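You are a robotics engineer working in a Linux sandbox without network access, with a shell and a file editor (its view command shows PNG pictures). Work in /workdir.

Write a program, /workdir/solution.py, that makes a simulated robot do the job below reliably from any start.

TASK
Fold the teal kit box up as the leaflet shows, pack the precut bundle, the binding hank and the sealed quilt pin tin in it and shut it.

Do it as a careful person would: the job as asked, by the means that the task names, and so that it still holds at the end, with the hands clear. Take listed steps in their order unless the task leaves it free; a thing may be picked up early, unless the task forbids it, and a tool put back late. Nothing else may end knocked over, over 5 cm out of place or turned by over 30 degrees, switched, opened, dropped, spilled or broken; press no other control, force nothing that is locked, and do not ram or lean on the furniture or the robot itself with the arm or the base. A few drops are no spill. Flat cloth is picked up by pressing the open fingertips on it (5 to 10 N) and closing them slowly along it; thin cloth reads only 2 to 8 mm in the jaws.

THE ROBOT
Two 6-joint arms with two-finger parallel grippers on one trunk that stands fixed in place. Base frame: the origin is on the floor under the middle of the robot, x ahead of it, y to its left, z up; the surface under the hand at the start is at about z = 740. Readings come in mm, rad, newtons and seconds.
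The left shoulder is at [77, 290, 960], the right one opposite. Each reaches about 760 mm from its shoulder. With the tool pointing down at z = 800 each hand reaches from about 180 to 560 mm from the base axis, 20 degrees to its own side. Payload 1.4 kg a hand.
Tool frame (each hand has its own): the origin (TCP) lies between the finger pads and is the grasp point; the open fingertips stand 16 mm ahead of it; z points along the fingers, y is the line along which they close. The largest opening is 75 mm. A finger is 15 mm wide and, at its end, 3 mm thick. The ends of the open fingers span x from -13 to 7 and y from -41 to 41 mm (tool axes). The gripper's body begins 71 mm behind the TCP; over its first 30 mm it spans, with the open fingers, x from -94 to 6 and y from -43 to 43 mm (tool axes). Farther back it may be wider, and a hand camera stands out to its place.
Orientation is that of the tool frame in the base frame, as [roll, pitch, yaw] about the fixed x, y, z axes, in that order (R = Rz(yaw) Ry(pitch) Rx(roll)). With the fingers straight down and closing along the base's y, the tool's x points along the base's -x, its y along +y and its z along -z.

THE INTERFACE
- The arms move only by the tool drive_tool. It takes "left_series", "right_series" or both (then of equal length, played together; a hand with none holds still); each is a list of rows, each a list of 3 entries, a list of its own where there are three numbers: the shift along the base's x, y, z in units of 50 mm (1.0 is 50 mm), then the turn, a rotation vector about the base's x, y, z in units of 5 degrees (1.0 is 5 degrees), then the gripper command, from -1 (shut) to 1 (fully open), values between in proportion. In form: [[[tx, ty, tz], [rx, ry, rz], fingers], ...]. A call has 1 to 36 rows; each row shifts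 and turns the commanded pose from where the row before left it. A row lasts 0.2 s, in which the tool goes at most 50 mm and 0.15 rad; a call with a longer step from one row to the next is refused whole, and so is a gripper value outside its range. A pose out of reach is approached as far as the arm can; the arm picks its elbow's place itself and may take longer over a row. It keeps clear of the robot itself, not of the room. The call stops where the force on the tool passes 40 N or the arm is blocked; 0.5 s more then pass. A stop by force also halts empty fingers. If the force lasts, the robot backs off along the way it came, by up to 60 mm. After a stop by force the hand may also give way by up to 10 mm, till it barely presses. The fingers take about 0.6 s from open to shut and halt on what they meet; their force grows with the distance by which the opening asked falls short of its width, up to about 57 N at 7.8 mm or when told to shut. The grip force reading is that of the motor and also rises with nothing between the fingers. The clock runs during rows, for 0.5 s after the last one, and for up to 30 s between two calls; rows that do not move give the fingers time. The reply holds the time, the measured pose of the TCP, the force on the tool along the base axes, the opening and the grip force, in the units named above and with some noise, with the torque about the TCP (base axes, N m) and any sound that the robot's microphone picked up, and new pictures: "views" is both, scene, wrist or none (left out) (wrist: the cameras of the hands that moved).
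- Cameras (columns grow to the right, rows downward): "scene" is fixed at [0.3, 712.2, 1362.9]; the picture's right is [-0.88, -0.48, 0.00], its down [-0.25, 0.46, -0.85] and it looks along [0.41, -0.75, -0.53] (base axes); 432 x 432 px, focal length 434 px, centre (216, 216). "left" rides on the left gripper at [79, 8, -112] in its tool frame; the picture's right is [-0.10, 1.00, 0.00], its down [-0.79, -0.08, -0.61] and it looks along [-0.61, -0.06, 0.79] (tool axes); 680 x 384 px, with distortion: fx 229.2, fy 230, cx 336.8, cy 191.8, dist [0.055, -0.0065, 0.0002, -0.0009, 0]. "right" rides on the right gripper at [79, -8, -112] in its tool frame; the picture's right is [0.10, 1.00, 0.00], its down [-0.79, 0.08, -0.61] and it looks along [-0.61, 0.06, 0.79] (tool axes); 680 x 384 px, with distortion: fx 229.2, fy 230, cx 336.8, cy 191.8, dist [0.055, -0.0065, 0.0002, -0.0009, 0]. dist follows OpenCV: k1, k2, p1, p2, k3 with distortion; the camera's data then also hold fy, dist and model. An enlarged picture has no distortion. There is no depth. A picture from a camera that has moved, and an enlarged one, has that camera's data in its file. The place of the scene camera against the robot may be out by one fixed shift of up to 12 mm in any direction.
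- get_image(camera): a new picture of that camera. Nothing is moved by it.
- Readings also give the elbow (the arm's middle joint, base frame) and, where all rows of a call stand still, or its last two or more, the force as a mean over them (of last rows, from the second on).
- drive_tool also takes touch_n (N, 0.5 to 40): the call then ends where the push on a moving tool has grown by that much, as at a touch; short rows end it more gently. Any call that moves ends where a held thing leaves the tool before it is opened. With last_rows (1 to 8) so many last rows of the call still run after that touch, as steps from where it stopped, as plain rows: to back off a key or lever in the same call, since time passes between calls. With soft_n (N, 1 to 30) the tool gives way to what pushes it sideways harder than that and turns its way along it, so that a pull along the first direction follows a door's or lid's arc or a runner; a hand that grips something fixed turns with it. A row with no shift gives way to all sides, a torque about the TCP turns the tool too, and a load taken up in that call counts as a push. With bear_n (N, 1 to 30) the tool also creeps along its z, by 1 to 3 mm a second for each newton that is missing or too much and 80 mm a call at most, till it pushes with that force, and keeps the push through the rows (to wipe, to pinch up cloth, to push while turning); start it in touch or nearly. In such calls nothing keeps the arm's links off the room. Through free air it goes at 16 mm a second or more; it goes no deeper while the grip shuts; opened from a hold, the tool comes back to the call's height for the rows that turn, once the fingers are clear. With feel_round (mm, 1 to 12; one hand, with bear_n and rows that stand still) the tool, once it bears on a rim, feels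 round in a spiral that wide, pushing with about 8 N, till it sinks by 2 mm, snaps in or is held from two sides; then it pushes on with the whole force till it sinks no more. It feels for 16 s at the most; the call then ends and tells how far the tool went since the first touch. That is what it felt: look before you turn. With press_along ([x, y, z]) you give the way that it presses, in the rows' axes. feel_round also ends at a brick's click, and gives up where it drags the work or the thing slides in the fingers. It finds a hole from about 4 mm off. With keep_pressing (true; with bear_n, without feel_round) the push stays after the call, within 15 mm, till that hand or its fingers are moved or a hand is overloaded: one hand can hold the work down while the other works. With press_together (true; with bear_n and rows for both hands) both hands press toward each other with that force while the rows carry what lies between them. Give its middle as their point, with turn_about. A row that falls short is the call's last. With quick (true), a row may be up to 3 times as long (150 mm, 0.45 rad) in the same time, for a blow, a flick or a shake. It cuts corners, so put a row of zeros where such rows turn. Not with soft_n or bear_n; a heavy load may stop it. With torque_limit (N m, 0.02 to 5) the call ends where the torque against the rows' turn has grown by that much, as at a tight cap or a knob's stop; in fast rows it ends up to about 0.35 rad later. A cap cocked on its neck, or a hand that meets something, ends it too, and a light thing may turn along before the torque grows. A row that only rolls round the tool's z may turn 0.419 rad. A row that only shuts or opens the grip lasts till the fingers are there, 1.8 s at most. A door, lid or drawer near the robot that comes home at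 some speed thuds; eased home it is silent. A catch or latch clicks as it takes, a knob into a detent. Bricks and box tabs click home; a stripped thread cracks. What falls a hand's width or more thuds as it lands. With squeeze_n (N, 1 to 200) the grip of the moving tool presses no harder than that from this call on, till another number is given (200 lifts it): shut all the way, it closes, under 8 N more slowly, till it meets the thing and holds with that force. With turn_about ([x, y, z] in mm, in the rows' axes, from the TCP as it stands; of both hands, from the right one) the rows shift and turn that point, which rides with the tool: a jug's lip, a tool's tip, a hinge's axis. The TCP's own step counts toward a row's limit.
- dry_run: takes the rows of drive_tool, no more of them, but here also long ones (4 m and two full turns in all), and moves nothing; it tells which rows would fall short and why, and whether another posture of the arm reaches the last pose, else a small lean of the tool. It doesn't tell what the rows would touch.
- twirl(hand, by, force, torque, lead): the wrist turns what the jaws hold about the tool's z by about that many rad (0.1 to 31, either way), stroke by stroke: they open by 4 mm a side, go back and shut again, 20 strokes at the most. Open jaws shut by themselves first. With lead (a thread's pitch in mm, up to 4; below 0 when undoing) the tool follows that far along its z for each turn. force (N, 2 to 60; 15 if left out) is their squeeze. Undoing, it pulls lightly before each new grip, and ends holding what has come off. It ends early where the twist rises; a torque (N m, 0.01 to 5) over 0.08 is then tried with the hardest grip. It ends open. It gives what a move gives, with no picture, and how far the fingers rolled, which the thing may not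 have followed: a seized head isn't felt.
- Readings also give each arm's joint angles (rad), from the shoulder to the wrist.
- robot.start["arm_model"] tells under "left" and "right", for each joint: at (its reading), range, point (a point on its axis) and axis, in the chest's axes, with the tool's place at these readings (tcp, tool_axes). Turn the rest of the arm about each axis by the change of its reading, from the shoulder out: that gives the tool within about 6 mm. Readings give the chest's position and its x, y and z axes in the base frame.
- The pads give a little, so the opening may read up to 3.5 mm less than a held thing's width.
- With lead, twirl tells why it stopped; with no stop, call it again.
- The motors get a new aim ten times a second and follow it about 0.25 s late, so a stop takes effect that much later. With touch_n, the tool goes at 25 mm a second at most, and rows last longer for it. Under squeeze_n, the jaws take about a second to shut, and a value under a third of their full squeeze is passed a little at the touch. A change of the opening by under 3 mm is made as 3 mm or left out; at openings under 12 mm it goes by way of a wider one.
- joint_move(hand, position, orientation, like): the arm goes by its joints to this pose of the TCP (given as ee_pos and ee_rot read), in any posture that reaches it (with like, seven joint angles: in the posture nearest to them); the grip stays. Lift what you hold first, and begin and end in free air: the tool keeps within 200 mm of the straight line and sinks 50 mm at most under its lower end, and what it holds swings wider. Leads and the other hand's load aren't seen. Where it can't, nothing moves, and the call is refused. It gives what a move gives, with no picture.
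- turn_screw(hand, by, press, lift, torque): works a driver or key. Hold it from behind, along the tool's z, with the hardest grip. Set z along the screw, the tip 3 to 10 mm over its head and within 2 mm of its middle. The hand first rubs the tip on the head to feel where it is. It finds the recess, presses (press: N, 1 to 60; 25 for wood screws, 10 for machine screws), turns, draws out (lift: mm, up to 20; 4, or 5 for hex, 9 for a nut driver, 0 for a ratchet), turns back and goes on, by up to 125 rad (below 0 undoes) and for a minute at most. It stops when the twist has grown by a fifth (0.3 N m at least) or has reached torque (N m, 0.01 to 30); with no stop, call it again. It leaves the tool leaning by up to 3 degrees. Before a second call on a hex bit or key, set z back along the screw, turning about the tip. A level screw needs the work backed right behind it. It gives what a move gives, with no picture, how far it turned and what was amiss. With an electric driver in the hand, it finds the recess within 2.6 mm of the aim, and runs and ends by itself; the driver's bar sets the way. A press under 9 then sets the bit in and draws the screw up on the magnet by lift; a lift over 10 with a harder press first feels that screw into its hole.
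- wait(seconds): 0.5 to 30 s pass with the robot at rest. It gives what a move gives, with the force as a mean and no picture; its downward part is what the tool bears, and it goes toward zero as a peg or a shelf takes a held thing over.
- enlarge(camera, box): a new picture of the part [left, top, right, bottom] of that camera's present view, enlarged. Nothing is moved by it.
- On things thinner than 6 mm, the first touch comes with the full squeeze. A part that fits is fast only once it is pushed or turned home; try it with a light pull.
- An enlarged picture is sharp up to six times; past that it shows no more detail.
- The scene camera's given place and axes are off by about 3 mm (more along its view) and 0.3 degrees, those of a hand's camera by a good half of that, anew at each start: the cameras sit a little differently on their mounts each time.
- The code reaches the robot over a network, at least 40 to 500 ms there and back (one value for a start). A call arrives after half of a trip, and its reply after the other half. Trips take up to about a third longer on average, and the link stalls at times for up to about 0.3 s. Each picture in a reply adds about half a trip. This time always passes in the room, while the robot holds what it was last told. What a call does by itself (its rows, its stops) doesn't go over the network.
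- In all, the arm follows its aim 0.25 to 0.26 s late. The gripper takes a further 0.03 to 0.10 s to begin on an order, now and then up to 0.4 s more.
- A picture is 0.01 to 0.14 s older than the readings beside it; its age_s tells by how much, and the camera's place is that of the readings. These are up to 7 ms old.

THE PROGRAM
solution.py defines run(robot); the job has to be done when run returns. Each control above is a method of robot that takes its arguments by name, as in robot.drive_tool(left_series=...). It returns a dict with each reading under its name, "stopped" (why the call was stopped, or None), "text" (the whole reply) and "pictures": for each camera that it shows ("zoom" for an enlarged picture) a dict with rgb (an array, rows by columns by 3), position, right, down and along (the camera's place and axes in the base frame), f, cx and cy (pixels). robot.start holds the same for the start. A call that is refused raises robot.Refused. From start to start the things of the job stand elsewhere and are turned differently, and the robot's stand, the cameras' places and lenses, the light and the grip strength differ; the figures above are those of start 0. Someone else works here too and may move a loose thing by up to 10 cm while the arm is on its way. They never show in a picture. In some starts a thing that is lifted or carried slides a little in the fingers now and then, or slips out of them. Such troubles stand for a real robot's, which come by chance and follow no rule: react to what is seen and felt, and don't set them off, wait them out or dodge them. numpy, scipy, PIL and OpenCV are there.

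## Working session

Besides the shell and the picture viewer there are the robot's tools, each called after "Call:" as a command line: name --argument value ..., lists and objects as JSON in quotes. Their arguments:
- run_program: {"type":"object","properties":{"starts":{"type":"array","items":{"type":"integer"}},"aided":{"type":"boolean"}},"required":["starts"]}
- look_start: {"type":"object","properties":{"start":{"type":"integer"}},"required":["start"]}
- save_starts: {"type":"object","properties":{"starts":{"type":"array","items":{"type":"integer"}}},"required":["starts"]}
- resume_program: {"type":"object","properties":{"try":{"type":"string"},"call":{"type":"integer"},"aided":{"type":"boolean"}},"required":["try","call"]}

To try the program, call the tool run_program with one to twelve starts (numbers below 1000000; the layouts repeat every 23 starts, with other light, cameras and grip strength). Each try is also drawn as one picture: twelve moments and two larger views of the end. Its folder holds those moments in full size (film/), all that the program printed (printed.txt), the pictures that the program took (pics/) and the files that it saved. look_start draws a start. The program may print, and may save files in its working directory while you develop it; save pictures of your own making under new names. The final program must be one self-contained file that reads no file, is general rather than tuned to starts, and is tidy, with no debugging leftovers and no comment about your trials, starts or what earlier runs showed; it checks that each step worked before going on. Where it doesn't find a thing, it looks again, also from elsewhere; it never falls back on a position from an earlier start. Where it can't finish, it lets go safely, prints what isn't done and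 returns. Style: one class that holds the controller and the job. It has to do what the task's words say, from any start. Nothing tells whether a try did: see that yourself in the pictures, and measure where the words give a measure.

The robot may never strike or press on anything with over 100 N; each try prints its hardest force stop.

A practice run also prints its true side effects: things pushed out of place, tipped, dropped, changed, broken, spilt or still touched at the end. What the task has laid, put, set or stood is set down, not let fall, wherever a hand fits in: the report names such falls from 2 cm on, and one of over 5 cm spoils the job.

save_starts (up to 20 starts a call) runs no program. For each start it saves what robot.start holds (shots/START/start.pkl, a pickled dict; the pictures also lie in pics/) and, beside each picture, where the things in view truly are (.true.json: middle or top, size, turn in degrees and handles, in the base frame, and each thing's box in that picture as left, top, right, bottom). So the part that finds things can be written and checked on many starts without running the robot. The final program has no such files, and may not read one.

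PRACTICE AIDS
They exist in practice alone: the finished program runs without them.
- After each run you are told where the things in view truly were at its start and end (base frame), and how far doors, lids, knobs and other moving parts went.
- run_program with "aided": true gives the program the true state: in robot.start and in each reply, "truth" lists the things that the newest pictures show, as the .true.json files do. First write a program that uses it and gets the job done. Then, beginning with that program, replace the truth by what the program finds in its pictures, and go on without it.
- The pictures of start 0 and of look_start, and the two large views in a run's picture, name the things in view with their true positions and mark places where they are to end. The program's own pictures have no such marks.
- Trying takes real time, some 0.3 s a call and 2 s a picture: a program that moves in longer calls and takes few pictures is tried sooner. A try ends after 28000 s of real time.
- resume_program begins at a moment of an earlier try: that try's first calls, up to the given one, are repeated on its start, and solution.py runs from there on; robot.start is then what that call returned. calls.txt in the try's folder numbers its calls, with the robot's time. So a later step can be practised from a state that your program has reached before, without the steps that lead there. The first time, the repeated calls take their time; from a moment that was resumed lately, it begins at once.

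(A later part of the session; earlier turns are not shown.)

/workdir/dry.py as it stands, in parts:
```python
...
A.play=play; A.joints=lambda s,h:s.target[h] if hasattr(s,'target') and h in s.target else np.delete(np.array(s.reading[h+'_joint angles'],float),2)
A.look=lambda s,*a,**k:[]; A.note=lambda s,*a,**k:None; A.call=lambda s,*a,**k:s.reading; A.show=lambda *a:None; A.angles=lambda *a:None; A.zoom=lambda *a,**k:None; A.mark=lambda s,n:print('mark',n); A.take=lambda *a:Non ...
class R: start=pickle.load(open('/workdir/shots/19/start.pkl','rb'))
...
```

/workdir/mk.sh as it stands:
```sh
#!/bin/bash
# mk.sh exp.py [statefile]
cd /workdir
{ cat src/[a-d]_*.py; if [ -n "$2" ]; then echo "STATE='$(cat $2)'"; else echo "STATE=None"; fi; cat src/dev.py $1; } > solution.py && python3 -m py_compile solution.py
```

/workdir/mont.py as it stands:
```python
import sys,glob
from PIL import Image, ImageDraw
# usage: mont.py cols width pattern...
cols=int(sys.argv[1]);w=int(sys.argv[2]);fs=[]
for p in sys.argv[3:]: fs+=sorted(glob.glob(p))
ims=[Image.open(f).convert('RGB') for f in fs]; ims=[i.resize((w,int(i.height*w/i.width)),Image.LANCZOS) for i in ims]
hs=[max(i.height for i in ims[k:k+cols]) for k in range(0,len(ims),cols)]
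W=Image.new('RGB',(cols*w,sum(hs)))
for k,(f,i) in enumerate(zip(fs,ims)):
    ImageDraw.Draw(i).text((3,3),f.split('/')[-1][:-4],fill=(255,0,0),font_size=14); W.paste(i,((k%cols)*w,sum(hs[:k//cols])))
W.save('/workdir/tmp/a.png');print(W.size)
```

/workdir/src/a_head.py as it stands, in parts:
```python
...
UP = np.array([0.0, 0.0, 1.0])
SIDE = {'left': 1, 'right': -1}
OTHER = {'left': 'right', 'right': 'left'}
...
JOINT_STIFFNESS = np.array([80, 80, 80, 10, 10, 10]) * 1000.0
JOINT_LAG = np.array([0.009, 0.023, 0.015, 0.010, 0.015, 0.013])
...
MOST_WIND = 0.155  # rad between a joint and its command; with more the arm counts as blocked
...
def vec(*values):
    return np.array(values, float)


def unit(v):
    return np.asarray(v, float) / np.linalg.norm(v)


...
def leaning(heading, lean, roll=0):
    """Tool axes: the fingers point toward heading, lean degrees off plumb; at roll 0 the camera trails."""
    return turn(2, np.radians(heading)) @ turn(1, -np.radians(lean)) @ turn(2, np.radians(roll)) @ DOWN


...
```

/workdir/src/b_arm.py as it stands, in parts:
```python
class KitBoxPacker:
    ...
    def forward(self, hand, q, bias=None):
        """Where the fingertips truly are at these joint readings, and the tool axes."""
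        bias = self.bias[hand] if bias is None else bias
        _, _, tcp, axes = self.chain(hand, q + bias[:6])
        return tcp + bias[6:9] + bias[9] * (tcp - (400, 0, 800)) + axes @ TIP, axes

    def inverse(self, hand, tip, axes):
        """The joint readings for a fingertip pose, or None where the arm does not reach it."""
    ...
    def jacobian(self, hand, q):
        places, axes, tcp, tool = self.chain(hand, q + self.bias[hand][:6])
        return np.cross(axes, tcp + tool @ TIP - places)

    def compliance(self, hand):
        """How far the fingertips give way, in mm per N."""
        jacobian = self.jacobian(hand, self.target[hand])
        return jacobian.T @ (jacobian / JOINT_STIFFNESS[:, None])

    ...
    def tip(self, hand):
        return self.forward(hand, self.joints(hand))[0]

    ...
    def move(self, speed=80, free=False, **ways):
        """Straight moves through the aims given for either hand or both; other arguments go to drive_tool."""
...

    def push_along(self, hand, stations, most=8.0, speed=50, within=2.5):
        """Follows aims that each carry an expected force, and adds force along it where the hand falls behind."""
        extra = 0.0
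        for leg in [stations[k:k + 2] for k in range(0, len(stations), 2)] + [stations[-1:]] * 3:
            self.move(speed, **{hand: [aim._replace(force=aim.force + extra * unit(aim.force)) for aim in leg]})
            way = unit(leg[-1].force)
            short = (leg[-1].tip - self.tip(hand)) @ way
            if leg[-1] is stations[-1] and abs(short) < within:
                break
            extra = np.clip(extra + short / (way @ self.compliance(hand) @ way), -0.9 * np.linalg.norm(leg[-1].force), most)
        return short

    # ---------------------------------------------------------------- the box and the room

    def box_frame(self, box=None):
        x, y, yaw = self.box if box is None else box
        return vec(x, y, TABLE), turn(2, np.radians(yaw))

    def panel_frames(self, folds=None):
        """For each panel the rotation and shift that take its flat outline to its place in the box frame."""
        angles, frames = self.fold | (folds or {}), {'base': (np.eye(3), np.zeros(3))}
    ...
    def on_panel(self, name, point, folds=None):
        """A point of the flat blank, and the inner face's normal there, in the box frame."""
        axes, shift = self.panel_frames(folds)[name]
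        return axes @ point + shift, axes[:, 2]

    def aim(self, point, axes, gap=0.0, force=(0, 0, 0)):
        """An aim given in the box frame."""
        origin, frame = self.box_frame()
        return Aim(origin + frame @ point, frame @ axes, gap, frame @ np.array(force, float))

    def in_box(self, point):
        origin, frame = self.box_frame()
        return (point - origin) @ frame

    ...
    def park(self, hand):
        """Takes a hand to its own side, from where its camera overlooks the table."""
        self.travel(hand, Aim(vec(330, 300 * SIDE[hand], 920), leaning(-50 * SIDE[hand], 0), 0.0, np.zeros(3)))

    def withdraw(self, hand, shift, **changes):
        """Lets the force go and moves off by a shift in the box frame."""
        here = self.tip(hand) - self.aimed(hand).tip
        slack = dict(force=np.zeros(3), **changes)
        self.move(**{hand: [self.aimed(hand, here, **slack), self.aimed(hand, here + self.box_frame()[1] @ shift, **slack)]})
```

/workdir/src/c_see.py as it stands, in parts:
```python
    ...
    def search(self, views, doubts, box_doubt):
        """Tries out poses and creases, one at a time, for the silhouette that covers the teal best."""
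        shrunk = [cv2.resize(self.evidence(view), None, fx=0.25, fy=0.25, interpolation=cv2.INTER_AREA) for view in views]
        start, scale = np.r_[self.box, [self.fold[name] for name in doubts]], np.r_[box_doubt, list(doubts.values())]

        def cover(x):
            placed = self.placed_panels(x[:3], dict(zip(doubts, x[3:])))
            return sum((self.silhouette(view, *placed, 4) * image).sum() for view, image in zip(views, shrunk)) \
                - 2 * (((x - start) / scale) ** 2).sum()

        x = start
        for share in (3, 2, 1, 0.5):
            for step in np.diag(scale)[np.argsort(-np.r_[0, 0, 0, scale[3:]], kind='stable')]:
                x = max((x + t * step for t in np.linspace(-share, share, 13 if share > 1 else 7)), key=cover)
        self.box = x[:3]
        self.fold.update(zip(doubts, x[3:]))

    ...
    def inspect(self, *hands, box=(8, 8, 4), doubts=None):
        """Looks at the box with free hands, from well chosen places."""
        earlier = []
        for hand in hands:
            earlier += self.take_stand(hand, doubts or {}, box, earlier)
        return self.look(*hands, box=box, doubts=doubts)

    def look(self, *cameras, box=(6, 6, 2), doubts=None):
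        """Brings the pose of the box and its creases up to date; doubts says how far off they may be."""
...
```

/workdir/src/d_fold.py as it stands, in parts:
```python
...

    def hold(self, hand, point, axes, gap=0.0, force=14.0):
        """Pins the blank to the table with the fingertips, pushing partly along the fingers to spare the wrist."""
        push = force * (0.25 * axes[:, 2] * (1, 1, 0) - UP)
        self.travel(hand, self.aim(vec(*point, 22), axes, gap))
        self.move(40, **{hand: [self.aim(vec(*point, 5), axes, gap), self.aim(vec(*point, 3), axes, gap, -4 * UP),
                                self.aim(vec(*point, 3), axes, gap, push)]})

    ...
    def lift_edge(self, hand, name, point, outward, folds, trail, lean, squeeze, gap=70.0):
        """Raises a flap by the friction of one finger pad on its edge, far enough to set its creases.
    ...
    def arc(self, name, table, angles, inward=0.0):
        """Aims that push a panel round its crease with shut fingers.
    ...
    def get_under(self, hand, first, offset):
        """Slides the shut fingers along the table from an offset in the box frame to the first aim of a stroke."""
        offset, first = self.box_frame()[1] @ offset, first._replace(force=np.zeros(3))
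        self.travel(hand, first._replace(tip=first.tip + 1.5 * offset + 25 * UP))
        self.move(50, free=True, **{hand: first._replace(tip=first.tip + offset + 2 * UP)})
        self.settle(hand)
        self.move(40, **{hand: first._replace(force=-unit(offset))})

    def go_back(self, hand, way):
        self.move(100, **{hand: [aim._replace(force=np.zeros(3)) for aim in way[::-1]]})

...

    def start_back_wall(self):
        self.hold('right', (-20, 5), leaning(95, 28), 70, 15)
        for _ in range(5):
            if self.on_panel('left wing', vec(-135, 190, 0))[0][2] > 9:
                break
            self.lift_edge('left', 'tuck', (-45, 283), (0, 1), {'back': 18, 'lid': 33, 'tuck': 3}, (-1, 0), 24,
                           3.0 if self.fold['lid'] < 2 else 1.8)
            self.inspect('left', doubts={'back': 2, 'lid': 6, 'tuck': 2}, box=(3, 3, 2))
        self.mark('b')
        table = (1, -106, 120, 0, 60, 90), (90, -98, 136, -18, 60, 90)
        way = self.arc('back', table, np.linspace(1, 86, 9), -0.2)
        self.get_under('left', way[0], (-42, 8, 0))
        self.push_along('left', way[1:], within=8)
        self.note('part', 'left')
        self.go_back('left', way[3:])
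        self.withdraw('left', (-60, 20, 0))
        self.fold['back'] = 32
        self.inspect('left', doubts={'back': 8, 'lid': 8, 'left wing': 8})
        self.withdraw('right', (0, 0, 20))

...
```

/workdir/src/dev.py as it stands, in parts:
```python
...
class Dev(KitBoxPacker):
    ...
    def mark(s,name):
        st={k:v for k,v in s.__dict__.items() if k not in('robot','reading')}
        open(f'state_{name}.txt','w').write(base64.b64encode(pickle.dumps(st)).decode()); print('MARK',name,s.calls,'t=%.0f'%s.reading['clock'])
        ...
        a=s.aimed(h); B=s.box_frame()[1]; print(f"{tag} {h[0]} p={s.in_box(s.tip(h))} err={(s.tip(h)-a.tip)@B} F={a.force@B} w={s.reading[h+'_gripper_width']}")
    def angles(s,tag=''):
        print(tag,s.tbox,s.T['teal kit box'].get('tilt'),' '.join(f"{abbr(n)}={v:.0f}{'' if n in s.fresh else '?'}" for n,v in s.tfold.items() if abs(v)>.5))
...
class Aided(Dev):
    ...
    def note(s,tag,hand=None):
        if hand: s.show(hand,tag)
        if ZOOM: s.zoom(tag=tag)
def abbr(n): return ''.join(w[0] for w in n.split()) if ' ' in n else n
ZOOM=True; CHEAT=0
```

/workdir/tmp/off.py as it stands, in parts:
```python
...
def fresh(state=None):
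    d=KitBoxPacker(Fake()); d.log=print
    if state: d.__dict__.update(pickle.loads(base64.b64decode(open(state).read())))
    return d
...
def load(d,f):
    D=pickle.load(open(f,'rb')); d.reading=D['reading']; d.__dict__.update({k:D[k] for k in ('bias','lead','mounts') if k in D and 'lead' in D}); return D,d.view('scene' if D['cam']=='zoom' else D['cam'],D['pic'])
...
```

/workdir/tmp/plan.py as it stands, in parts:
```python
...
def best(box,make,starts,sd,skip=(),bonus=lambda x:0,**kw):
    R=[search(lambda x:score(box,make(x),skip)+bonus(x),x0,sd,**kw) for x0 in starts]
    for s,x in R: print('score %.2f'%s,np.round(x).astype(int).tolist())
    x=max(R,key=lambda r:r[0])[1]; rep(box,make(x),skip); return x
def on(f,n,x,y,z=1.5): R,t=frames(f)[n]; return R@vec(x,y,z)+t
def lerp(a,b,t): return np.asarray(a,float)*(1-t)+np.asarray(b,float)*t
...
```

View /workdir/runs/036_start19/film.png

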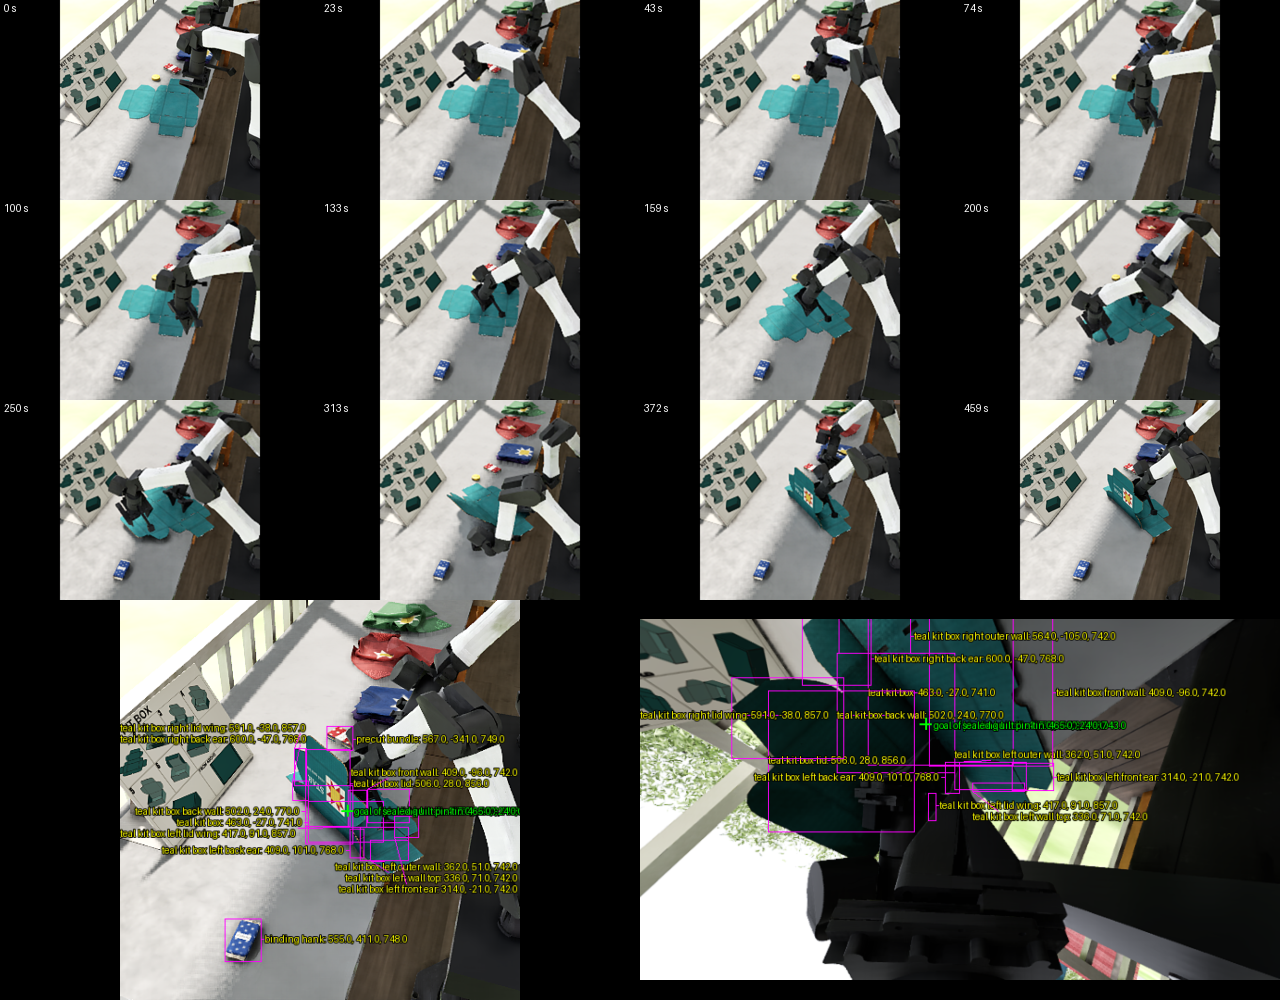

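```bash
cd /workdir && python3 -c "
import json
d=json.load(open('shots/19/pics/000_scene.true.json'))
for t in (d if isinstance(d,list) else d.get('things',d)): print(json.dumps(t)[:420])
" | head -30; cat src/geo.py | sed -n 1,60p | cut -c1-260
```

```text
{"name": "teal kit box", "centre": [463.0, -45.0, 741.0], "size": [196.0, 118.0, 3.0], "yaw": -81.0, "tilt": 0, "foot_top_z": [740.0, 743.0], "box": [218, 197, 278, 256]}
{"name": "precut bundle", "centre": [567.0, -341.0, 749.0], "size": [55.0, 96.0, 17.0], "yaw": 65.0, "tilt": 0, "foot_top_z": [740.0, 757.0], "box": [223, 136, 262, 162]}
{"name": "teal kit box inside", "top": [466.0, -44.0, 743.0], "size": [152.0, 91.0], "yaw": -81.0}
{"name": "binding hank", "centre": [555.0, 411.0, 748.0], "size": [42.0, 92.0, 16.0], "yaw": -178.0, "tilt": 0, "foot_top_z": [740.0, 756.0], "box": [113, 344, 152, 390]}
{"name": "sealed quilt pin tin", "centre": [630.0, -224.0, 748.0], "size": [48.0, 48.0, 17.0], "yaw": -167.0, "tilt": 0, "foot_top_z": [740.0, 757.0], "box": [198, 161, 216, 176]}
{"name": "teal kit box left front ear", "centre": [357.0, 61.0, 741.0], "handles": [[358.0, 82.0, 741.0]], "moves": "turns", "axis": [0.99, 0.16, 0.0], "pivot": [360.0, 34.0, 741.0], "now": -0.0, "shut_open": [90.0, 0.0], "box": [270, 255, 296, 275]}
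{"name": "teal kit box left wall top", "centre": [437.0, 113.0, 741.0], "moves": "turns", "axis": [0.99, 0.16, 0.0], "pivot": [437.0, 109.0, 741.0], "now": 0.0, "shut_open": [90.0, 0.0], "box": [215, 269, 267, 276]}
{"name": "teal kit box left inner wall", "centre": [432.0, 144.0, 741.0], "handles": [[428.0, 165.0, 741.0]], "moves": "turns", "axis": [0.99, 0.16, 0.0], "pivot": [436.0, 116.0, 741.0], "now": 0.0, "shut_open": [90.0, 0.0], "box": [212, 271, 267, 297]}
{"name": "teal kit box left outer wall", "centre": [442.0, 81.0, 741.0], "moves": "turns", "axis": [0.99, 0.16, 0.0], "pivot": [447.0, 52.0, 741.0], "now": -0.0, "shut_open": [90.0, 0.0], "box": [214, 250, 271, 275]}
{"name": "teal kit box right front ear", "centre": [396.0, -178.0, 741.0], "handles": [[404.0, -198.0, 741.0]], "moves": "turns", "axis": [-0.99, -0.16, 0.0], "pivot": [390.0, -153.0, 741.0], "now": -0.0, "shut_open": [90.0, 0.0], "box": [279, 193, 293, 204]}
{"name": "teal kit box front wall", "centre": [376.0, -59.0, 741.0], "moves": "turns", "axis": [-0.16, 0.99, 0.0], "pivot": [404.0, -54.0, 741.0], "now": 0.0, "shut_open": [90.0, 0.0], "box": [271, 202, 301, 258]}
{"name": "teal kit box left back ear", "centre": [529.0, 88.0, 741.0], "handles": [[521.0, 108.0, 741.0]], "moves": "turns", "axis": [0.99, 0.16, 0.0], "pivot": [535.0, 63.0, 741.0], "now": 0.0, "shut_open": [90.0, 0.0], "box": [193, 247, 217, 267]}
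{"name": "teal kit box right outer wall", "centre": [483.0, -171.0, 741.0], "moves": "turns", "axis": [-0.99, -0.16, 0.0], "pivot": [478.0, -142.0, 741.0], "now": -0.0, "shut_open": [90.0, 0.0], "box": [230, 183, 279, 201]}
{"name": "teal kit box right wall top", "centre": [488.0, -203.0, 741.0], "moves": "turns", "axis": [-0.99, -0.16, 0.0], "pivot": [488.0, -199.0, 741.0], "now": 0.0, "shut_open": [90.0, 0.0], "box": [235, 182, 266, 186]}
{"name": "teal kit box right inner wall", "centre": [493.0, -234.0, 741.0], "handles": [[497.0, -255.0, 741.0]], "moves": "turns", "axis": [-0.99, -0.16, 0.0], "pivot": [489.0, -206.0, 741.0], "now": 0.0, "shut_open": [90.0, 0.0], "box": [235, 169, 279, 184]}
{"name": "teal kit box back wall", "centre": [550.0, -31.0, 741.0], "moves": "turns", "axis": [0.16, -0.99, 0.0], "pivot": [521.0, -35.0, 741.0], "now": -0.0, "shut_open": [90.0, 0.0], "box": [193, 196, 230, 250]}
# offline geometry: hand model in tip frame, articulated box, clearances, drawing
exec(open('/workdir/src/lib0.py').read()); exec(open('/workdir/src/model0.py').read())
from scipy.spatial import ConvexHull, cKDTree
TIP=V(0,0,16)
def rot(ax,a): return Rot.from_rotvec(np.asarray(ax,float)*a).as_matrix()
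def frames(ang):
    F={}
    for n,(par,hp,ax,poly) in PANELS.items():
        if par is None: F[n]=(np.eye(3),np.zeros(3)); continue
        R=rot([*ax,0],rad(ang.get(n,0))); h=V(*hp,1.5); Rp,tp=F[par]; F[n]=(Rp@R,Rp@(h-R@h)+tp)
    return F
def on(ang,n,x,y,z=1.5): R,t=frames(ang)[n]; return R@V(x,y,z)+t
def polydist(poly,P):
    a=np.asarray(poly,float); b=np.roll(a,-1,0); d=b-a; w=P[:,None]-a
    t=np.clip((w*d).sum(-1)/(d*d).sum(-1),0,1); D=np.linalg.norm(w-t[...,None]*d,axis=-1).min(1)
    return np.where(inside(poly,P),0,D)
def boxdist(ang,P,skip=()):
    best=np.full(len(P),999.); who=np.zeros(len(P),int); names=list(PANELS)
    for i,(n,(R,t)) in enumerate(frames(ang).items()):
        if n in skip: continue
        Q=(P-t)@R; dz=np.abs(Q[:,2]-1.5)-1.5; m=dz<np.minimum(best,40)
        if not m.any(): continue
        d=np.hypot(polydist(PANELS[n][3],Q[m,:2]),np.maximum(dz[m],0)); k=np.where(m)[0][d<best[m]]; who[k]=i; best[m]=np.minimum(best[m],d)
    return best,who
def boxv(x,y,z): return np.array([[a,b,c] for a in x for b in y for c in z],float)
def pieces(g):
    out=[]
    for s in (1,-1):
        v=[]
        for d,x0,t in ((0,-5,3),(29,-34,6.5),(53,-58,15)):
            v+=[[6,0,-d],[x0,0,-d],[6,t,-d],[x0,min(t,8),-d]]
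        v=np.array(v,float); v[:,1]=s*(v[:,1]+g/2); out.append(v)
        v=np.array([[6,0,-53],[6,15,-53],[-58,0,-53],[-58,8,-53],[-103,0,-66],[-103,10,-66],[-103,0,-74],[-103,12,-74],[6,0,-74],[6,23,-74]],float); v[:,1]=s*(v[:,1]+g/2); out.append(v)
    out.append(boxv((-100,3),(-43,43),(-74,-108)))
    a=np.linspace(0,2*np.pi,10,endpoint=False); out.append(np.array([[-44+30*np.cos(t),30*np.sin(t),z] for t in a for z in (-108,-205)]))
    out.append(boxv((-16,70),(-10,10),(-122,-150))); out.append(boxv((64,94),(-21,21),(-113,-143)))
    return out
def surf(v,step):
    H=ConvexHull(v); P=[]
    for a,b,c in v[H.simplices]:
        n=int(max(np.linalg.norm(b-a),np.linalg.norm(c-a),np.linalg.norm(c-b))/step)+1
        P+=[a+(b-a)*i/n+(c-a)*j/n for i in range(n+1) for j in range(n+1-i)]
    P=np.array(P); _,k=np.unique(np.round(P/step*1.3),axis=0,return_index=True); return np.r_[P[k],v]
_H={}
def hand(g):
    g=round(g/5)*5
    if g not in _H: _H[g]=np.concatenate([surf(v,4 if i in(0,2) else 8) for i,v in enumerate(pieces(g))])
    return _H[g]
def armpts(h,q):
    p,R,pts,ax=fk(h,q,True); out=[]
    for a,b,r in ((pts[1],pts[2],42),(pts[2],pts[3],36),(pts[3],pts[4],34)):
        out+=[[*(a+(b-a)*t),r] for t in np.linspace(0,1,9)]
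    return np.array(out)
class World:
    def __init__(s,cx,cy,yaw): s.o=V(cx,cy,740); s.B=Rz(rad(yaw))
    def q(s,h,p,R): return ik(h,s.o+s.B@(p-R@TIP),s.B@R)
    def marg(s,h,p,R): return margin(h,s.o+s.B@(p-R@TIP),s.B@R)
    def clear(s,ang,p,R,g,skip=(),free=14,boxin=None):
        """clearance of the hand except its finger ends; near the ends the need is scaled down"""
        H=hand(g); H=H[-H[:,2]>free]; P=H@R.T+p; d,w=boxdist(ang,P,skip); sc=np.maximum(1,60/-H[:,2]); d=d*sc; z=P[:,2]*sc
```

```bash
cd /workdir && python3 - <<'E'
import re
p='src/c_see.py'; s=open(p).read()
s=s.replace("""                x = max((x + t * step for t in np.linspace(-share, share, 13 if share > 1 else 7)), key=cover)""",
"""                count = 1 + 2 * int(max(3, share * step.sum() / 4))
                x = max((x + t * step for t in np.linspace(-share, share, count)), key=cover)""")
open(p,'w').write(s)
p='src/d_fold.py'; s=open(p).read()
a=s.index("    def start_back_wall(self):")
s=s[:a]+'''    def raise_lid(self):
        self.hold('right', (-20, 5), leaning(95, 28), 70, 15)
        for _ in range(5):
            if self.on_panel('left wing', vec(-135, 190, 0))[0][2] > 9:
                break
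            self.lift_edge('left', 'tuck', (-45, 283), (0, 1), {'back': 18, 'lid': 33, 'tuck': 3}, (-1, 0), 24,
                           3.0 if self.fold['lid'] < 2 else 1.8)
            self.inspect('left', doubts={'back': 2, 'lid': 6, 'tuck': 2}, box=(3, 3, 2))

    def start_front_wall(self):
        self.withdraw('right', (0, 0, 20))
        self.hold('right', (-20, -78), leaning(95, 28), 70, 15)
        table = (125, 104, 236, -12, 60, 90), (179.5, 106, 238, 0, 60, 90)
        way = [aim._replace(force=0.7 * UP) for aim in self.arc('front', table, np.linspace(179.5, 131, 8))]
        self.get_under('left', way[0], (-42, 8, 0))
        self.move(70, left=way[1:])
        self.note('tilted', 'left')
        self.go_back('left', way[1:])
        self.withdraw('left', (-60, 20, 0))
        self.withdraw('right', (0, 0, 20))
        self.fold['front'] = 12
        self.inspect('left', 'right', doubts={'front': 8, 'back': 5, 'lid': 5, 'left wing': 5})

    def start_back_wall(self):
        self.hold('right', (-20, 5), leaning(95, 28), 70, 15)
        table = (1, -106, 120, 0, 60, 90), (90, -98, 136, -18, 60, 90)
        way = self.arc('back', table, np.linspace(1, 86, 9), -0.2)
        self.get_under('left', way[0], (-42, 8, 0))
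        self.push_along('left', way[1:], within=8)
        self.note('part', 'left')
        self.go_back('left', way[3:])
        self.withdraw('left', (-60, 20, 0))
        self.fold['back'] = 32
        self.inspect('left', doubts={'back': 8, 'lid': 8, 'left wing': 8})
        self.withdraw('right', (0, 0, 20))

    def finish_back_wall(self, angle=155):
        self.hold('right', (-80, -27), leaning(92, 54, 89), force=9.5)
        self.look('left', box=(3, 3, 2))
        table = ((10, -84, 64, -20, 60, 90), (50, -76, 58, -25, 60, 90), (90, -70, 52, -25, 52, 90),
                 (120, -62, 52, -35, 36, 88), (150, -55, 52, -45, 20, 85))
        way = self.arc('back', table, np.linspace(self.fold['back'] - 14, angle - 5, 13), 0.1)
        self.get_under('left', way[0], (-50, 25, 0))
        self.push_along('left', way[1:])
        self.note('over', 'left')
        self.go_back('left', way[4:])
        self.withdraw('left', (-50, 30, 20))
        self.fold.update({'back': 83, 'left back ear': -9, 'right back ear': -9})
        self.inspect('left', doubts={'back': 20, 'lid': 8, 'left wing': 8})
        self.withdraw('right', (0, 0, 20))

    def fold_front_wall(self, angle=155):
        self.park('right')
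        self.hold('left', (-25, 14), leaning(14, 32, -16), force=14)
        self.inspect('right', doubts={'front': 8}, box=(3, 3, 2))
        table = (0, -28, 48, 81, 59, -75), (150, -28, 48, 100, 57, -92)
        way = self.arc('front', table, np.linspace(3, angle - 5, 11), 0.1)
        self.get_under('right', way[0], (-3, -24, 0))
        self.note('under', 'right')
        self.push_along('right', way[1:])
        self.note('over', 'right')
        self.go_back('right', way[4:])
        self.withdraw('right', (0, -30, 20))
        self.fold.update({'front': 84, 'left front ear': -9, 'right front ear': -9})
        self.inspect('right', doubts={'front': 30})
        self.withdraw('left', (0, 0, 20))
'''
open(p,'w').write(s)
E
cat > src/e1.py <<'E'
def run(robot):
    d=Aided(robot)
    d.start_front_wall(); d.mark('c')
    d.start_back_wall(); d.mark('d')
    d.finish_back_wall(); d.mark('e')
    d.fold_front_wall(); d.mark('f')
E
./mk.sh src/e1.py runs/036_start19/state_b.txt && python3 dry.py
```

```text
mark c
mark d
mark e
mark f
dry ok
```

Call:
resume_program --try "036_start19" --call 130 --aided true

```text
start 19: the program ran to its end; ended at 421 s after 83 calls; force stops 0; side effects: none; picture: runs/037_start19/film.png
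truly, at the start (base frame, mm): teal kit box middle [463.0, -45.0, 741.0], turned -81.0 degrees; precut bundle middle [567.0, -341.0, 749.0], turned 65.0 degrees; teal kit box inside top [466.0, -44.0, 743.0], turned -81.0 degrees; binding hank middle [555.0, 411.0, 748.0], turned -178.0 degrees; sealed quilt pin tin middle [630.0, -224.0, 748.0], turned -167.0 degrees; teal kit box left front ear middle [357.0, 61.0, 741.0], turned to -0.0 degrees (shut 90.0, open 0.0); teal kit box left wall top middle [437.0, 113.0, 741.0], turned to 0.0 degrees (shut 90.0, open 0.0); teal kit box left inner wall middle [432.0, 144.0, 741.0], turned to 0.0 degrees (shut 90.0, open 0.0); teal kit box left outer wall middle [442.0, 81.0, 741.0], turned to -0.0 degrees (shut 90.0, open 0.0); teal kit box right front ear middle [396.0, -178.0, 741.0], turned to -0.0 degrees (shut 90.0, open 0.0); teal kit box front wall middle [376.0, -59.0, 741.0], turned to 0.0 degrees (shut 90.0, open 0.0); teal kit box left back ear middle [529.0, 88.0, 741.0], turned to 0.0 degrees (shut 90.0, open 0.0); teal kit box right outer wall middle [483.0, -171.0, 741.0], turned to -0.0 degrees (shut 90.0, open 0.0); teal kit box right wall top middle [488.0, -203.0, 741.0], turned to 0.0 degrees (shut 90.0, open 0.0); teal kit box right inner wall middle [493.0, -234.0, 741.0], turned to 0.0 degrees (shut 90.0, open 0.0); teal kit box back wall middle [550.0, -31.0, 741.0], turned to -0.0 degrees (shut 90.0, open 0.0)
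truly, at the end (base frame, mm): teal kit box middle [473.0, -24.0, 741.0], turned -34.0 degrees; precut bundle middle [567.0, -341.0, 749.0], turned 65.0 degrees; teal kit box inside top [476.0, -21.0, 743.0], turned -34.0 degrees; binding hank middle [555.0, 411.0, 748.0], turned -178.0 degrees; sealed quilt pin tin middle [630.0, -224.0, 748.0], turned -167.0 degrees; teal kit box back wall middle [510.0, 29.0, 770.0], turned to 78.8 degrees (shut 90.0, open 0.0); teal kit box left back ear middle [414.0, 101.0, 768.0], turned to -12.3 degrees (shut 90.0, open 0.0); teal kit box left outer wall middle [368.0, 48.0, 742.0], turned to 0.1 degrees (shut 90.0, open 0.0); teal kit box lid middle [516.0, 38.0, 856.0], turned to 5.8 degrees (shut 90.0, open 0.0); teal kit box front wall middle [429.0, -89.0, 763.0], turned to 48.7 degrees (shut 90.0, open 0.0); teal kit box left lid wing middle [425.0, 95.0, 857.0], turned to 12.9 degrees (shut 90.0, open 0.0); teal kit box left wall top middle [342.0, 66.0, 742.0], turned to -0.0 degrees (shut 90.0, open 0.0); teal kit box left front ear middle [330.0, -20.0, 762.0], turned to 0.1 degrees (shut 90.0, open 0.0); teal kit box left inner wall middle [315.0, 84.0, 742.0], turned to -0.0 degrees (shut 90.0, open 0.0); teal kit box right back ear middle [612.0, -35.0, 768.0], turned to -12.3 degrees (shut 90.0, open 0.0); teal kit box right outer wall middle [579.0, -96.0, 742.0], turned to 0.0 degrees (shut 90.0, open 0.0)
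truly, parts that move: teal kit box left front ear turns from 90 (shut) to 0 (open) degrees: -0 at the start, -0 to 0.1 on the way, 0.1 at the end; teal kit box left wall top turns from 90 (shut) to 0 (open) degrees: 0 at the start, 0 to 0 on the way, -0 at the end; teal kit box left inner wall turns from 90 (shut) to 0 (open) degrees: 0 at the start, 0 to 0 on the way, -0 at the end; teal kit box left outer wall turns from 90 (shut) to 0 (open) degrees: -0 at the start, -0 to 1.9 on the way, 0.1 at the end; teal kit box right front ear turns from 90 (shut) to 0 (open) degrees: -0 at the start, -0 to -0 on the way, 0 at the end; teal kit box front wall turns from 90 (shut) to 0 (open) degrees: 0 at the start, 0 to 97.9 on the way, 48.7 at the end; teal kit box left back ear turns from 90 (shut) to 0 (open) degrees: 0 at the start, -29.5 to 0 on the way, -12.3 at the end; teal kit box right outer wall turns from 90 (shut) to 0 (open) degrees: -0 at the start, -0 to 1.9 on the way, 0 at the end
tilted l p=[-106.    99.4  177.6] err=[-1.8  3.5 -2.2] F=[0.  0.  0.7] w=0.0
tilted [452. -34. -35.] 39 front=38 back=13 lid=15 tuck=1 lw=9 lo=2 ro=1
  seen 430 0.93 [1.3 1.3 0.2 0.5 0.8 1.  0.8]
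look [464.4 -22.3 -34.5] [ 4.4 -0.3  0.5] front=11/12 back=3/4 lid=11/10 lw=1/1
MARK c 147 t=291
part l p=[-98.2  64.  142.5] err=[ 0.2 -4.4  6.1] F=[ 0.  -2.5  0.7] w=0.0
part [461. -23. -35.] 0 front=12 back=76 lid=21 lw=18 lo=1
  seen 190 0.9 [2.1 1.7 0.3 0.7 0.7 0.5]
look [467.  -23.7 -35. ] [ 6.  -0.7  0. ] back=32/33 lid=13/11 lw=13/13
MARK d 164 t=327
  seen 200 0.93 [1.7 1.4 0.3]
look [468. -23. -35.] [ 7. -1.  0.] 
over l p=[-58.1  14.   32.3] err=[-3.1  0.   4.8] F=[ -0.   -5.1 -11.2] w=0.0
over [460. -31. -41.] 0 front=12 back=148 lid=-2 lbe=-30 lw=13
  seen 170 0.88 [1.9 2.3 0.3 1.2 1.6 1.5]
look [470.7 -31.2 -41. ] [10.7 -0.2 -0. ] back=79/82 lid=11/6 lw=15/13 rbe=-9/0
MARK e 187 t=370
  seen 143 0.95 [1.7 1.4 0.4 0.8]
look [464.9 -31.4 -41.2] [ 4.9 -0.4 -0.2] front=10/12 lid=11/6
under r p=[  29.3 -107.9    5.4] err=[ 1.3 -1.   1.4] F=[0.1 1.  0. ] w=0.0
under [461. -31. -41.] 0 front=14 back=82 lid=6 lbe=-12 lw=13 rbe=-12
over r p=[ 23.2 -44.8   2.7] err=[ -4.8 -27.4 -22.8] F=[ 0.   0.3 -0.6] w=0.0
over [473. -24. -34.] 0 front=56 back=79 lid=6 lbe=-12 lw=13 rbe=-12
  seen 107 0.84 [2.5 2.3 0.4 1.8]
look [476.3 -22.3 -34. ] [3.3 1.7 0. ] front=48/49 lid=11/6 lfe=-9/0 rfe=-9/0
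MARK f 213 t=421
```

```bash
cd /workdir && tail -32 runs/037_start19/calls.txt | cut -c1-200; ls runs/037_start19/*.png | tail -8; python3 mont.py 3 430 $(ls runs/037_start19/p*_zoom.png | tail -3)
```

```text
182 357.4 s enlarge
183 361.6 s drive_tool
184 363.2 s drive_tool
185 367.8 s drive_tool
186 367.9 s get_image
187 370.1 s drive_tool
188 375.2 s drive_tool
189 378.8 s drive_tool
190 381.0 s drive_tool
191 385.6 s drive_tool
192 385.8 s get_image
193 394.0 s drive_tool
194 395.4 s drive_tool
195 396.8 s drive_tool
196 397.7 s drive_tool
197 398.5 s drive_tool
198 399.9 s drive_tool
199 400.0 s enlarge
200 401.6 s drive_tool
201 403.1 s drive_tool
202 404.5 s drive_tool
203 405.9 s drive_tool
204 407.4 s drive_tool
205 408.4 s drive_tool
206 409.3 s drive_tool
207 410.1 s drive_tool
208 410.2 s enlarge
209 412.4 s drive_tool
210 413.9 s drive_tool
211 418.6 s drive_tool
212 418.7 s get_image
213 421.1 s drive_tool
runs/037_start19/p050_left.png
runs/037_start19/p051_left.png
runs/037_start19/p052_zoom.png
runs/037_start19/p053_left.png
runs/037_start19/p054_right.png
runs/037_start19/p055_zoom.png
runs/037_start19/p056_zoom.png
runs/037_start19/p057_right.png
(1290, 430)
```

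View /workdir/tmp/a.png

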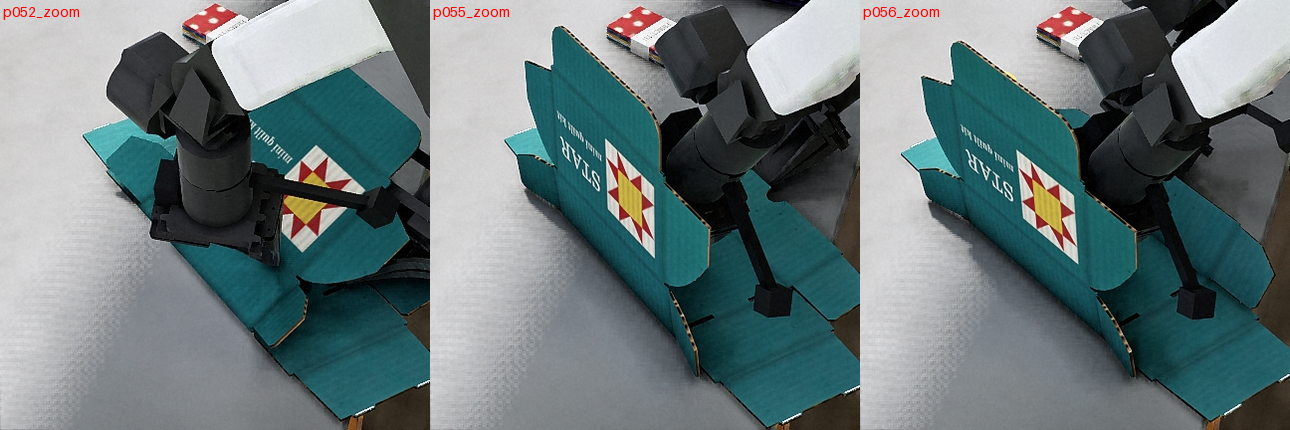

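```bash
cd /workdir && cat > tmp/t1.py <<'E'
exec(open('/workdir/tmp/off.py').read())
d=fresh()
for f in sys.argv[1:]:
    D,v=load(d,f); d.box=D['box']
    print(f[-14:],D['tbox'],{h:d.in_box(d.forward(h,D['q'][h])[0]) for h in SIDE},[D['reading'][h+'_contact_force'] for h in SIDE])
E
python3 tmp/t1.py runs/037_start19/p05[0-7]*.pkl
```

```text
/p050_left.pkl [461. -23. -35.] {'left': array([-100.1,  125.6,  153.2]), 'right': array([-16.7,   1.5,   6.7])} [[-6.8, 1.6, -0.8], [-2.7, -3.6, 20.6]]
/p051_left.pkl [461. -22. -35.] {'left': array([-103.2,  124.4,  153.6]), 'right': array([-80.7, -27.7,   4.3])} [[-6.7, 0.8, -1.1], [-0.7, -2.4, 11.6]]
/p052_zoom.pkl [460. -31. -41.] {'left': array([-58.1,  14. ,  32.3]), 'right': array([-79.5, -29.3,   3.8])} [[2.6, 4.9, 16.4], [-1.1, -2.4, 10.6]]
/p053_left.pkl [460. -31. -41.] {'left': array([-142.9,  -27.6,  252.5]), 'right': array([-79.5, -29.3,   3.8])} [[4.0, -3.3, 2.1], [-0.6, -2.3, 11.0]]
p054_right.pkl [460. -31. -41.] {'left': array([-26.8,  15.9,   5.7]), 'right': array([  32.5, -133. ,   89.4])} [[-2.0, 1.3, 18.8], [1.7, -0.7, 3.1]]
/p055_zoom.pkl [461. -31. -41.] {'left': array([-22.7,  19.9,   5.4]), 'right': array([  29.3, -107.9,    5.4])} [[-2.2, 0.7, 19.2], [-3.7, -3.0, 4.9]]
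/p056_zoom.pkl [473. -24. -34.] {'left': array([-19.7,  26.8,   5.9]), 'right': array([ 23.2, -44.8,   2.7])} [[-3.4, 2.0, 18.8], [-7.3, -7.7, 0.1]]
p057_right.pkl [473. -24. -34.] {'left': array([-19.9,  26.5,   5.8]), 'right': array([  48. , -103. ,  170.7])} [[-2.8, 2.5, 17.9], [-8.5, -0.7, -1.3]]
```

```bash
cd /workdir && cat >> tmp/plan.py <<'E'
def strength(box,h,p,R,f=None):
    d.box=np.array(box,float); a=d.aim(vec(*p),R,0,(0.25*R[:,2]*(1,1,0)-UP) if f is None else f); q=d.inverse(h,a.tip,a.axes)
    if q is None: return 0
    return 1/(np.abs(d.jacobian(h,q)@a.force/JOINT_STIFFNESS)/(MOST_WIND-JOINT_LAG)).max()
E
cat > tmp/p2.py <<'E'
exec(open('/workdir/tmp/plan.py').read())
box=tuple(map(float,sys.argv[1:4]))
def make(x):
    hold=('left',vec(x[0],x[1],3),leaning(*x[2:5]),0); out=[]
    for a in (14,90,125,155):
        t=(a-14)/141; f={'back':82,'lid':10,'left wing':12,'front':max(a,35)}
        out.append((f,('right',on(f|{'front':a},'front',x[5],-59-50,-3)+(0,0,3*(a<20)),leaning(*lerp(x[6:9],x[9:12],t)),0),hold))
    return out
st=lambda x:strength(box,'left',(x[0],x[1],3),leaning(*x[2:5]))
x=best(box,make,[[-25,12,5,18,0,28,81,59,-75,100,57,-92],[-25,12,5,18,0,28,85,56,85,90,50,85]],[12,5,12,5,12,12,10,3,10,15,6,20],lo=[-50,0,-90,0,-180,-40,0,52,-180,0,20,-180],hi=[50,25,90,42,180,60,180,64,180,180,64,180],n=12,bonus=lambda x:-abs(x[0]-x[5])/300+min(st(x),24)/20)
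print(st(x))
E
(python3 tmp/p2.py 465 -30 -40 > tmp/o1.txt &  python3 tmp/p2.py 430 0 -90 > tmp/o2.txt; wait); cat tmp/o1.txt tmp/o2.txt
```

```text
score 1.70 [-30, 14, 13, 28, -15, 31, 89, 61, -67, 106, 63, -89]
score 1.40 [-30, 14, 9, 30, -9, 15, 81, 55, 78, 102, 64, 83]
r [  31. -109.   12.] m=0.49 c=38 front[-25   5 -20] t=11 a=45 | l [-30.  14.   3.] m=1.00 c=16 lid[  3  43 -74] t=47 a=28 gap=105
r [ 31. -64.  52.] m=0.77 c=47 front[-20   5 -14] t=47 a=63 | l [-30.  14.   3.] m=1.00 c=16 lid[  3  43 -74] t=47 a=28 gap=50
r [ 31. -34.  45.] m=0.75 c=48 right front ear[-75  -9 -58] t=39 a=63 | l [-30.  14.   3.] m=1.00 c=13 front[  3 -34 -74] t=47 a=28 gap=43
r [ 31. -16.  27.] m=0.71 c=22 right outer[-100  -43  -74] t=21 a=41 | l [-30.  14.   3.] m=1.00 c=14 front[  3 -11 -37] t=47 a=28 gap=44
23.62304107917147
score 0.41 [-20, 14, 51, 24, -31, 53, 119, 56, -36, 85, 59, -59]
score 0.33 [-18, 13, 36, 27, -18, 26, 65, 60, 81, 104, 57, 109]
r [  53. -109.   12.] m=0.26 c=-2 front[-21   0 -16] t=2 a=-2 | l [-20.  14.   3.] m=1.04 c=7 lid[-100   43  -74] t=50 a=3 gap=73
r [ 53. -64.  52.] m=0.39 c=44 front[-20  -5 -14] t=45 a=20 | l [-20.  14.   3.] m=1.04 c=7 lid[-100   43  -74] t=50 a=3 gap=43
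r [ 53. -34.  45.] m=0.50 c=62 front[  6 -17 -58] t=41 a=20 | l [-20.  14.   3.] m=1.04 c=5 front[  6 -17 -58] t=50 a=3 gap=28
r [ 53. -16.  27.] m=0.45 c=42 front[  6  -7 -16] t=26 a=30 | l [-20.  14.   3.] m=1.04 c=1 front[  6 -10 -32] t=50 a=3 gap=21
24.42193442854366
```

```bash
cd /workdir && python3 - <<'E'
p='src/b_arm.py'; s=open(p).read()
a=s.index("    def push_along("); b=s.index("    # ---------------------------------------------------------------- the box and the room")
s=s[:a]+'''    def push_along(self, hand, stations, most=6.0, speed=60, within=2.5):
        """Follows aims that each carry an expected force, and adds to it where the hand falls behind."""
        extra, offset = 0.0, np.zeros(3)
        for aim in stations + stations[-1:] * 3:
            way = unit(aim.force)
            self.move(speed, **{hand: aim._replace(tip=aim.tip + offset, force=aim.force + extra * way)})
            error, give = aim.tip - self.tip(hand), self.compliance(hand) @ way
            self.trace(hand, aim, extra, offset)
            if aim is stations[-1] and abs(error @ way) < within:
                break
            more = error @ way / (way @ give)
            extra = np.clip(extra + 0.8 * more, -0.9 * np.linalg.norm(aim.force), most)
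            offset = np.clip(offset + 0.6 * (error - more * give), -10, 10)

'''+s[b:]
open(p,'w').write(s)
p='src/d_fold.py'; s=open(p).read()
s=s.replace('''    def hold(self, hand, point, axes, gap=0.0, force=14.0):
        """Pins the blank to the table with the fingertips, pushing partly along the fingers to spare the wrist."""
        push = force * (0.25 * axes[:, 2] * (1, 1, 0) - UP)''','''    def hold(self, hand, point, axes, gap=0.0, force=14.0, brace=(0, 0)):
        """Pins the blank to the table with the fingertips, pushing partly along the fingers to spare the wrist."""
        push = force * (0.25 * axes[:, 2] * (1, 1, 0) - UP) + vec(*brace, 0)''')
s=s.replace("self.hold('left', (-25, 14), leaning(14, 32, -16), force=14)","self.hold('left', (-28, 14), leaning(13, 28, -15), force=22, brace=(0, -2.5))")
s=s.replace("table = (0, -28, 48, 81, 59, -75), (150, -28, 48, 100, 57, -92)","table = (0, -28, 48, 85, 59, -72), (150, -28, 50, 103, 59, -90)")
s=s.replace("np.linspace(3, angle - 5, 11)","np.linspace(3, angle - 5, 13)")
open(p,'w').write(s)
p='src/dev.py'; s=open(p).read()
s=s.replace("    def angles(s","""    def trace(s,h,a,extra,off):
        B=s.box_frame()[1]; o=OTHER[h]
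        if TRACE: print('   ',s.in_box(a.tip).round(),'e',(s.tip(h)-a.tip)@B,'F%.1f+%.1f'%(np.linalg.norm(a.force),extra),(off@B).round(),s.in_box(s.tip(o)).round())
    def angles(s""").replace("ZOOM=True; CHEAT=0","ZOOM=True; CHEAT=0; TRACE=True")
open(p,'w').write(s)
E
sed -i 's/A.show=lambda \*a:None;/A.show=lambda *a:None; A.trace=lambda *a:None;/' dry.py
cat > src/e1.py <<'E'
def run(robot):
    d=Aided(robot)
    d.fold_front_wall(); d.mark('f')
E
./mk.sh src/e1.py runs/037_start19/state_e.txt && python3 dry.py
```

```text
mark f
dry ok
```

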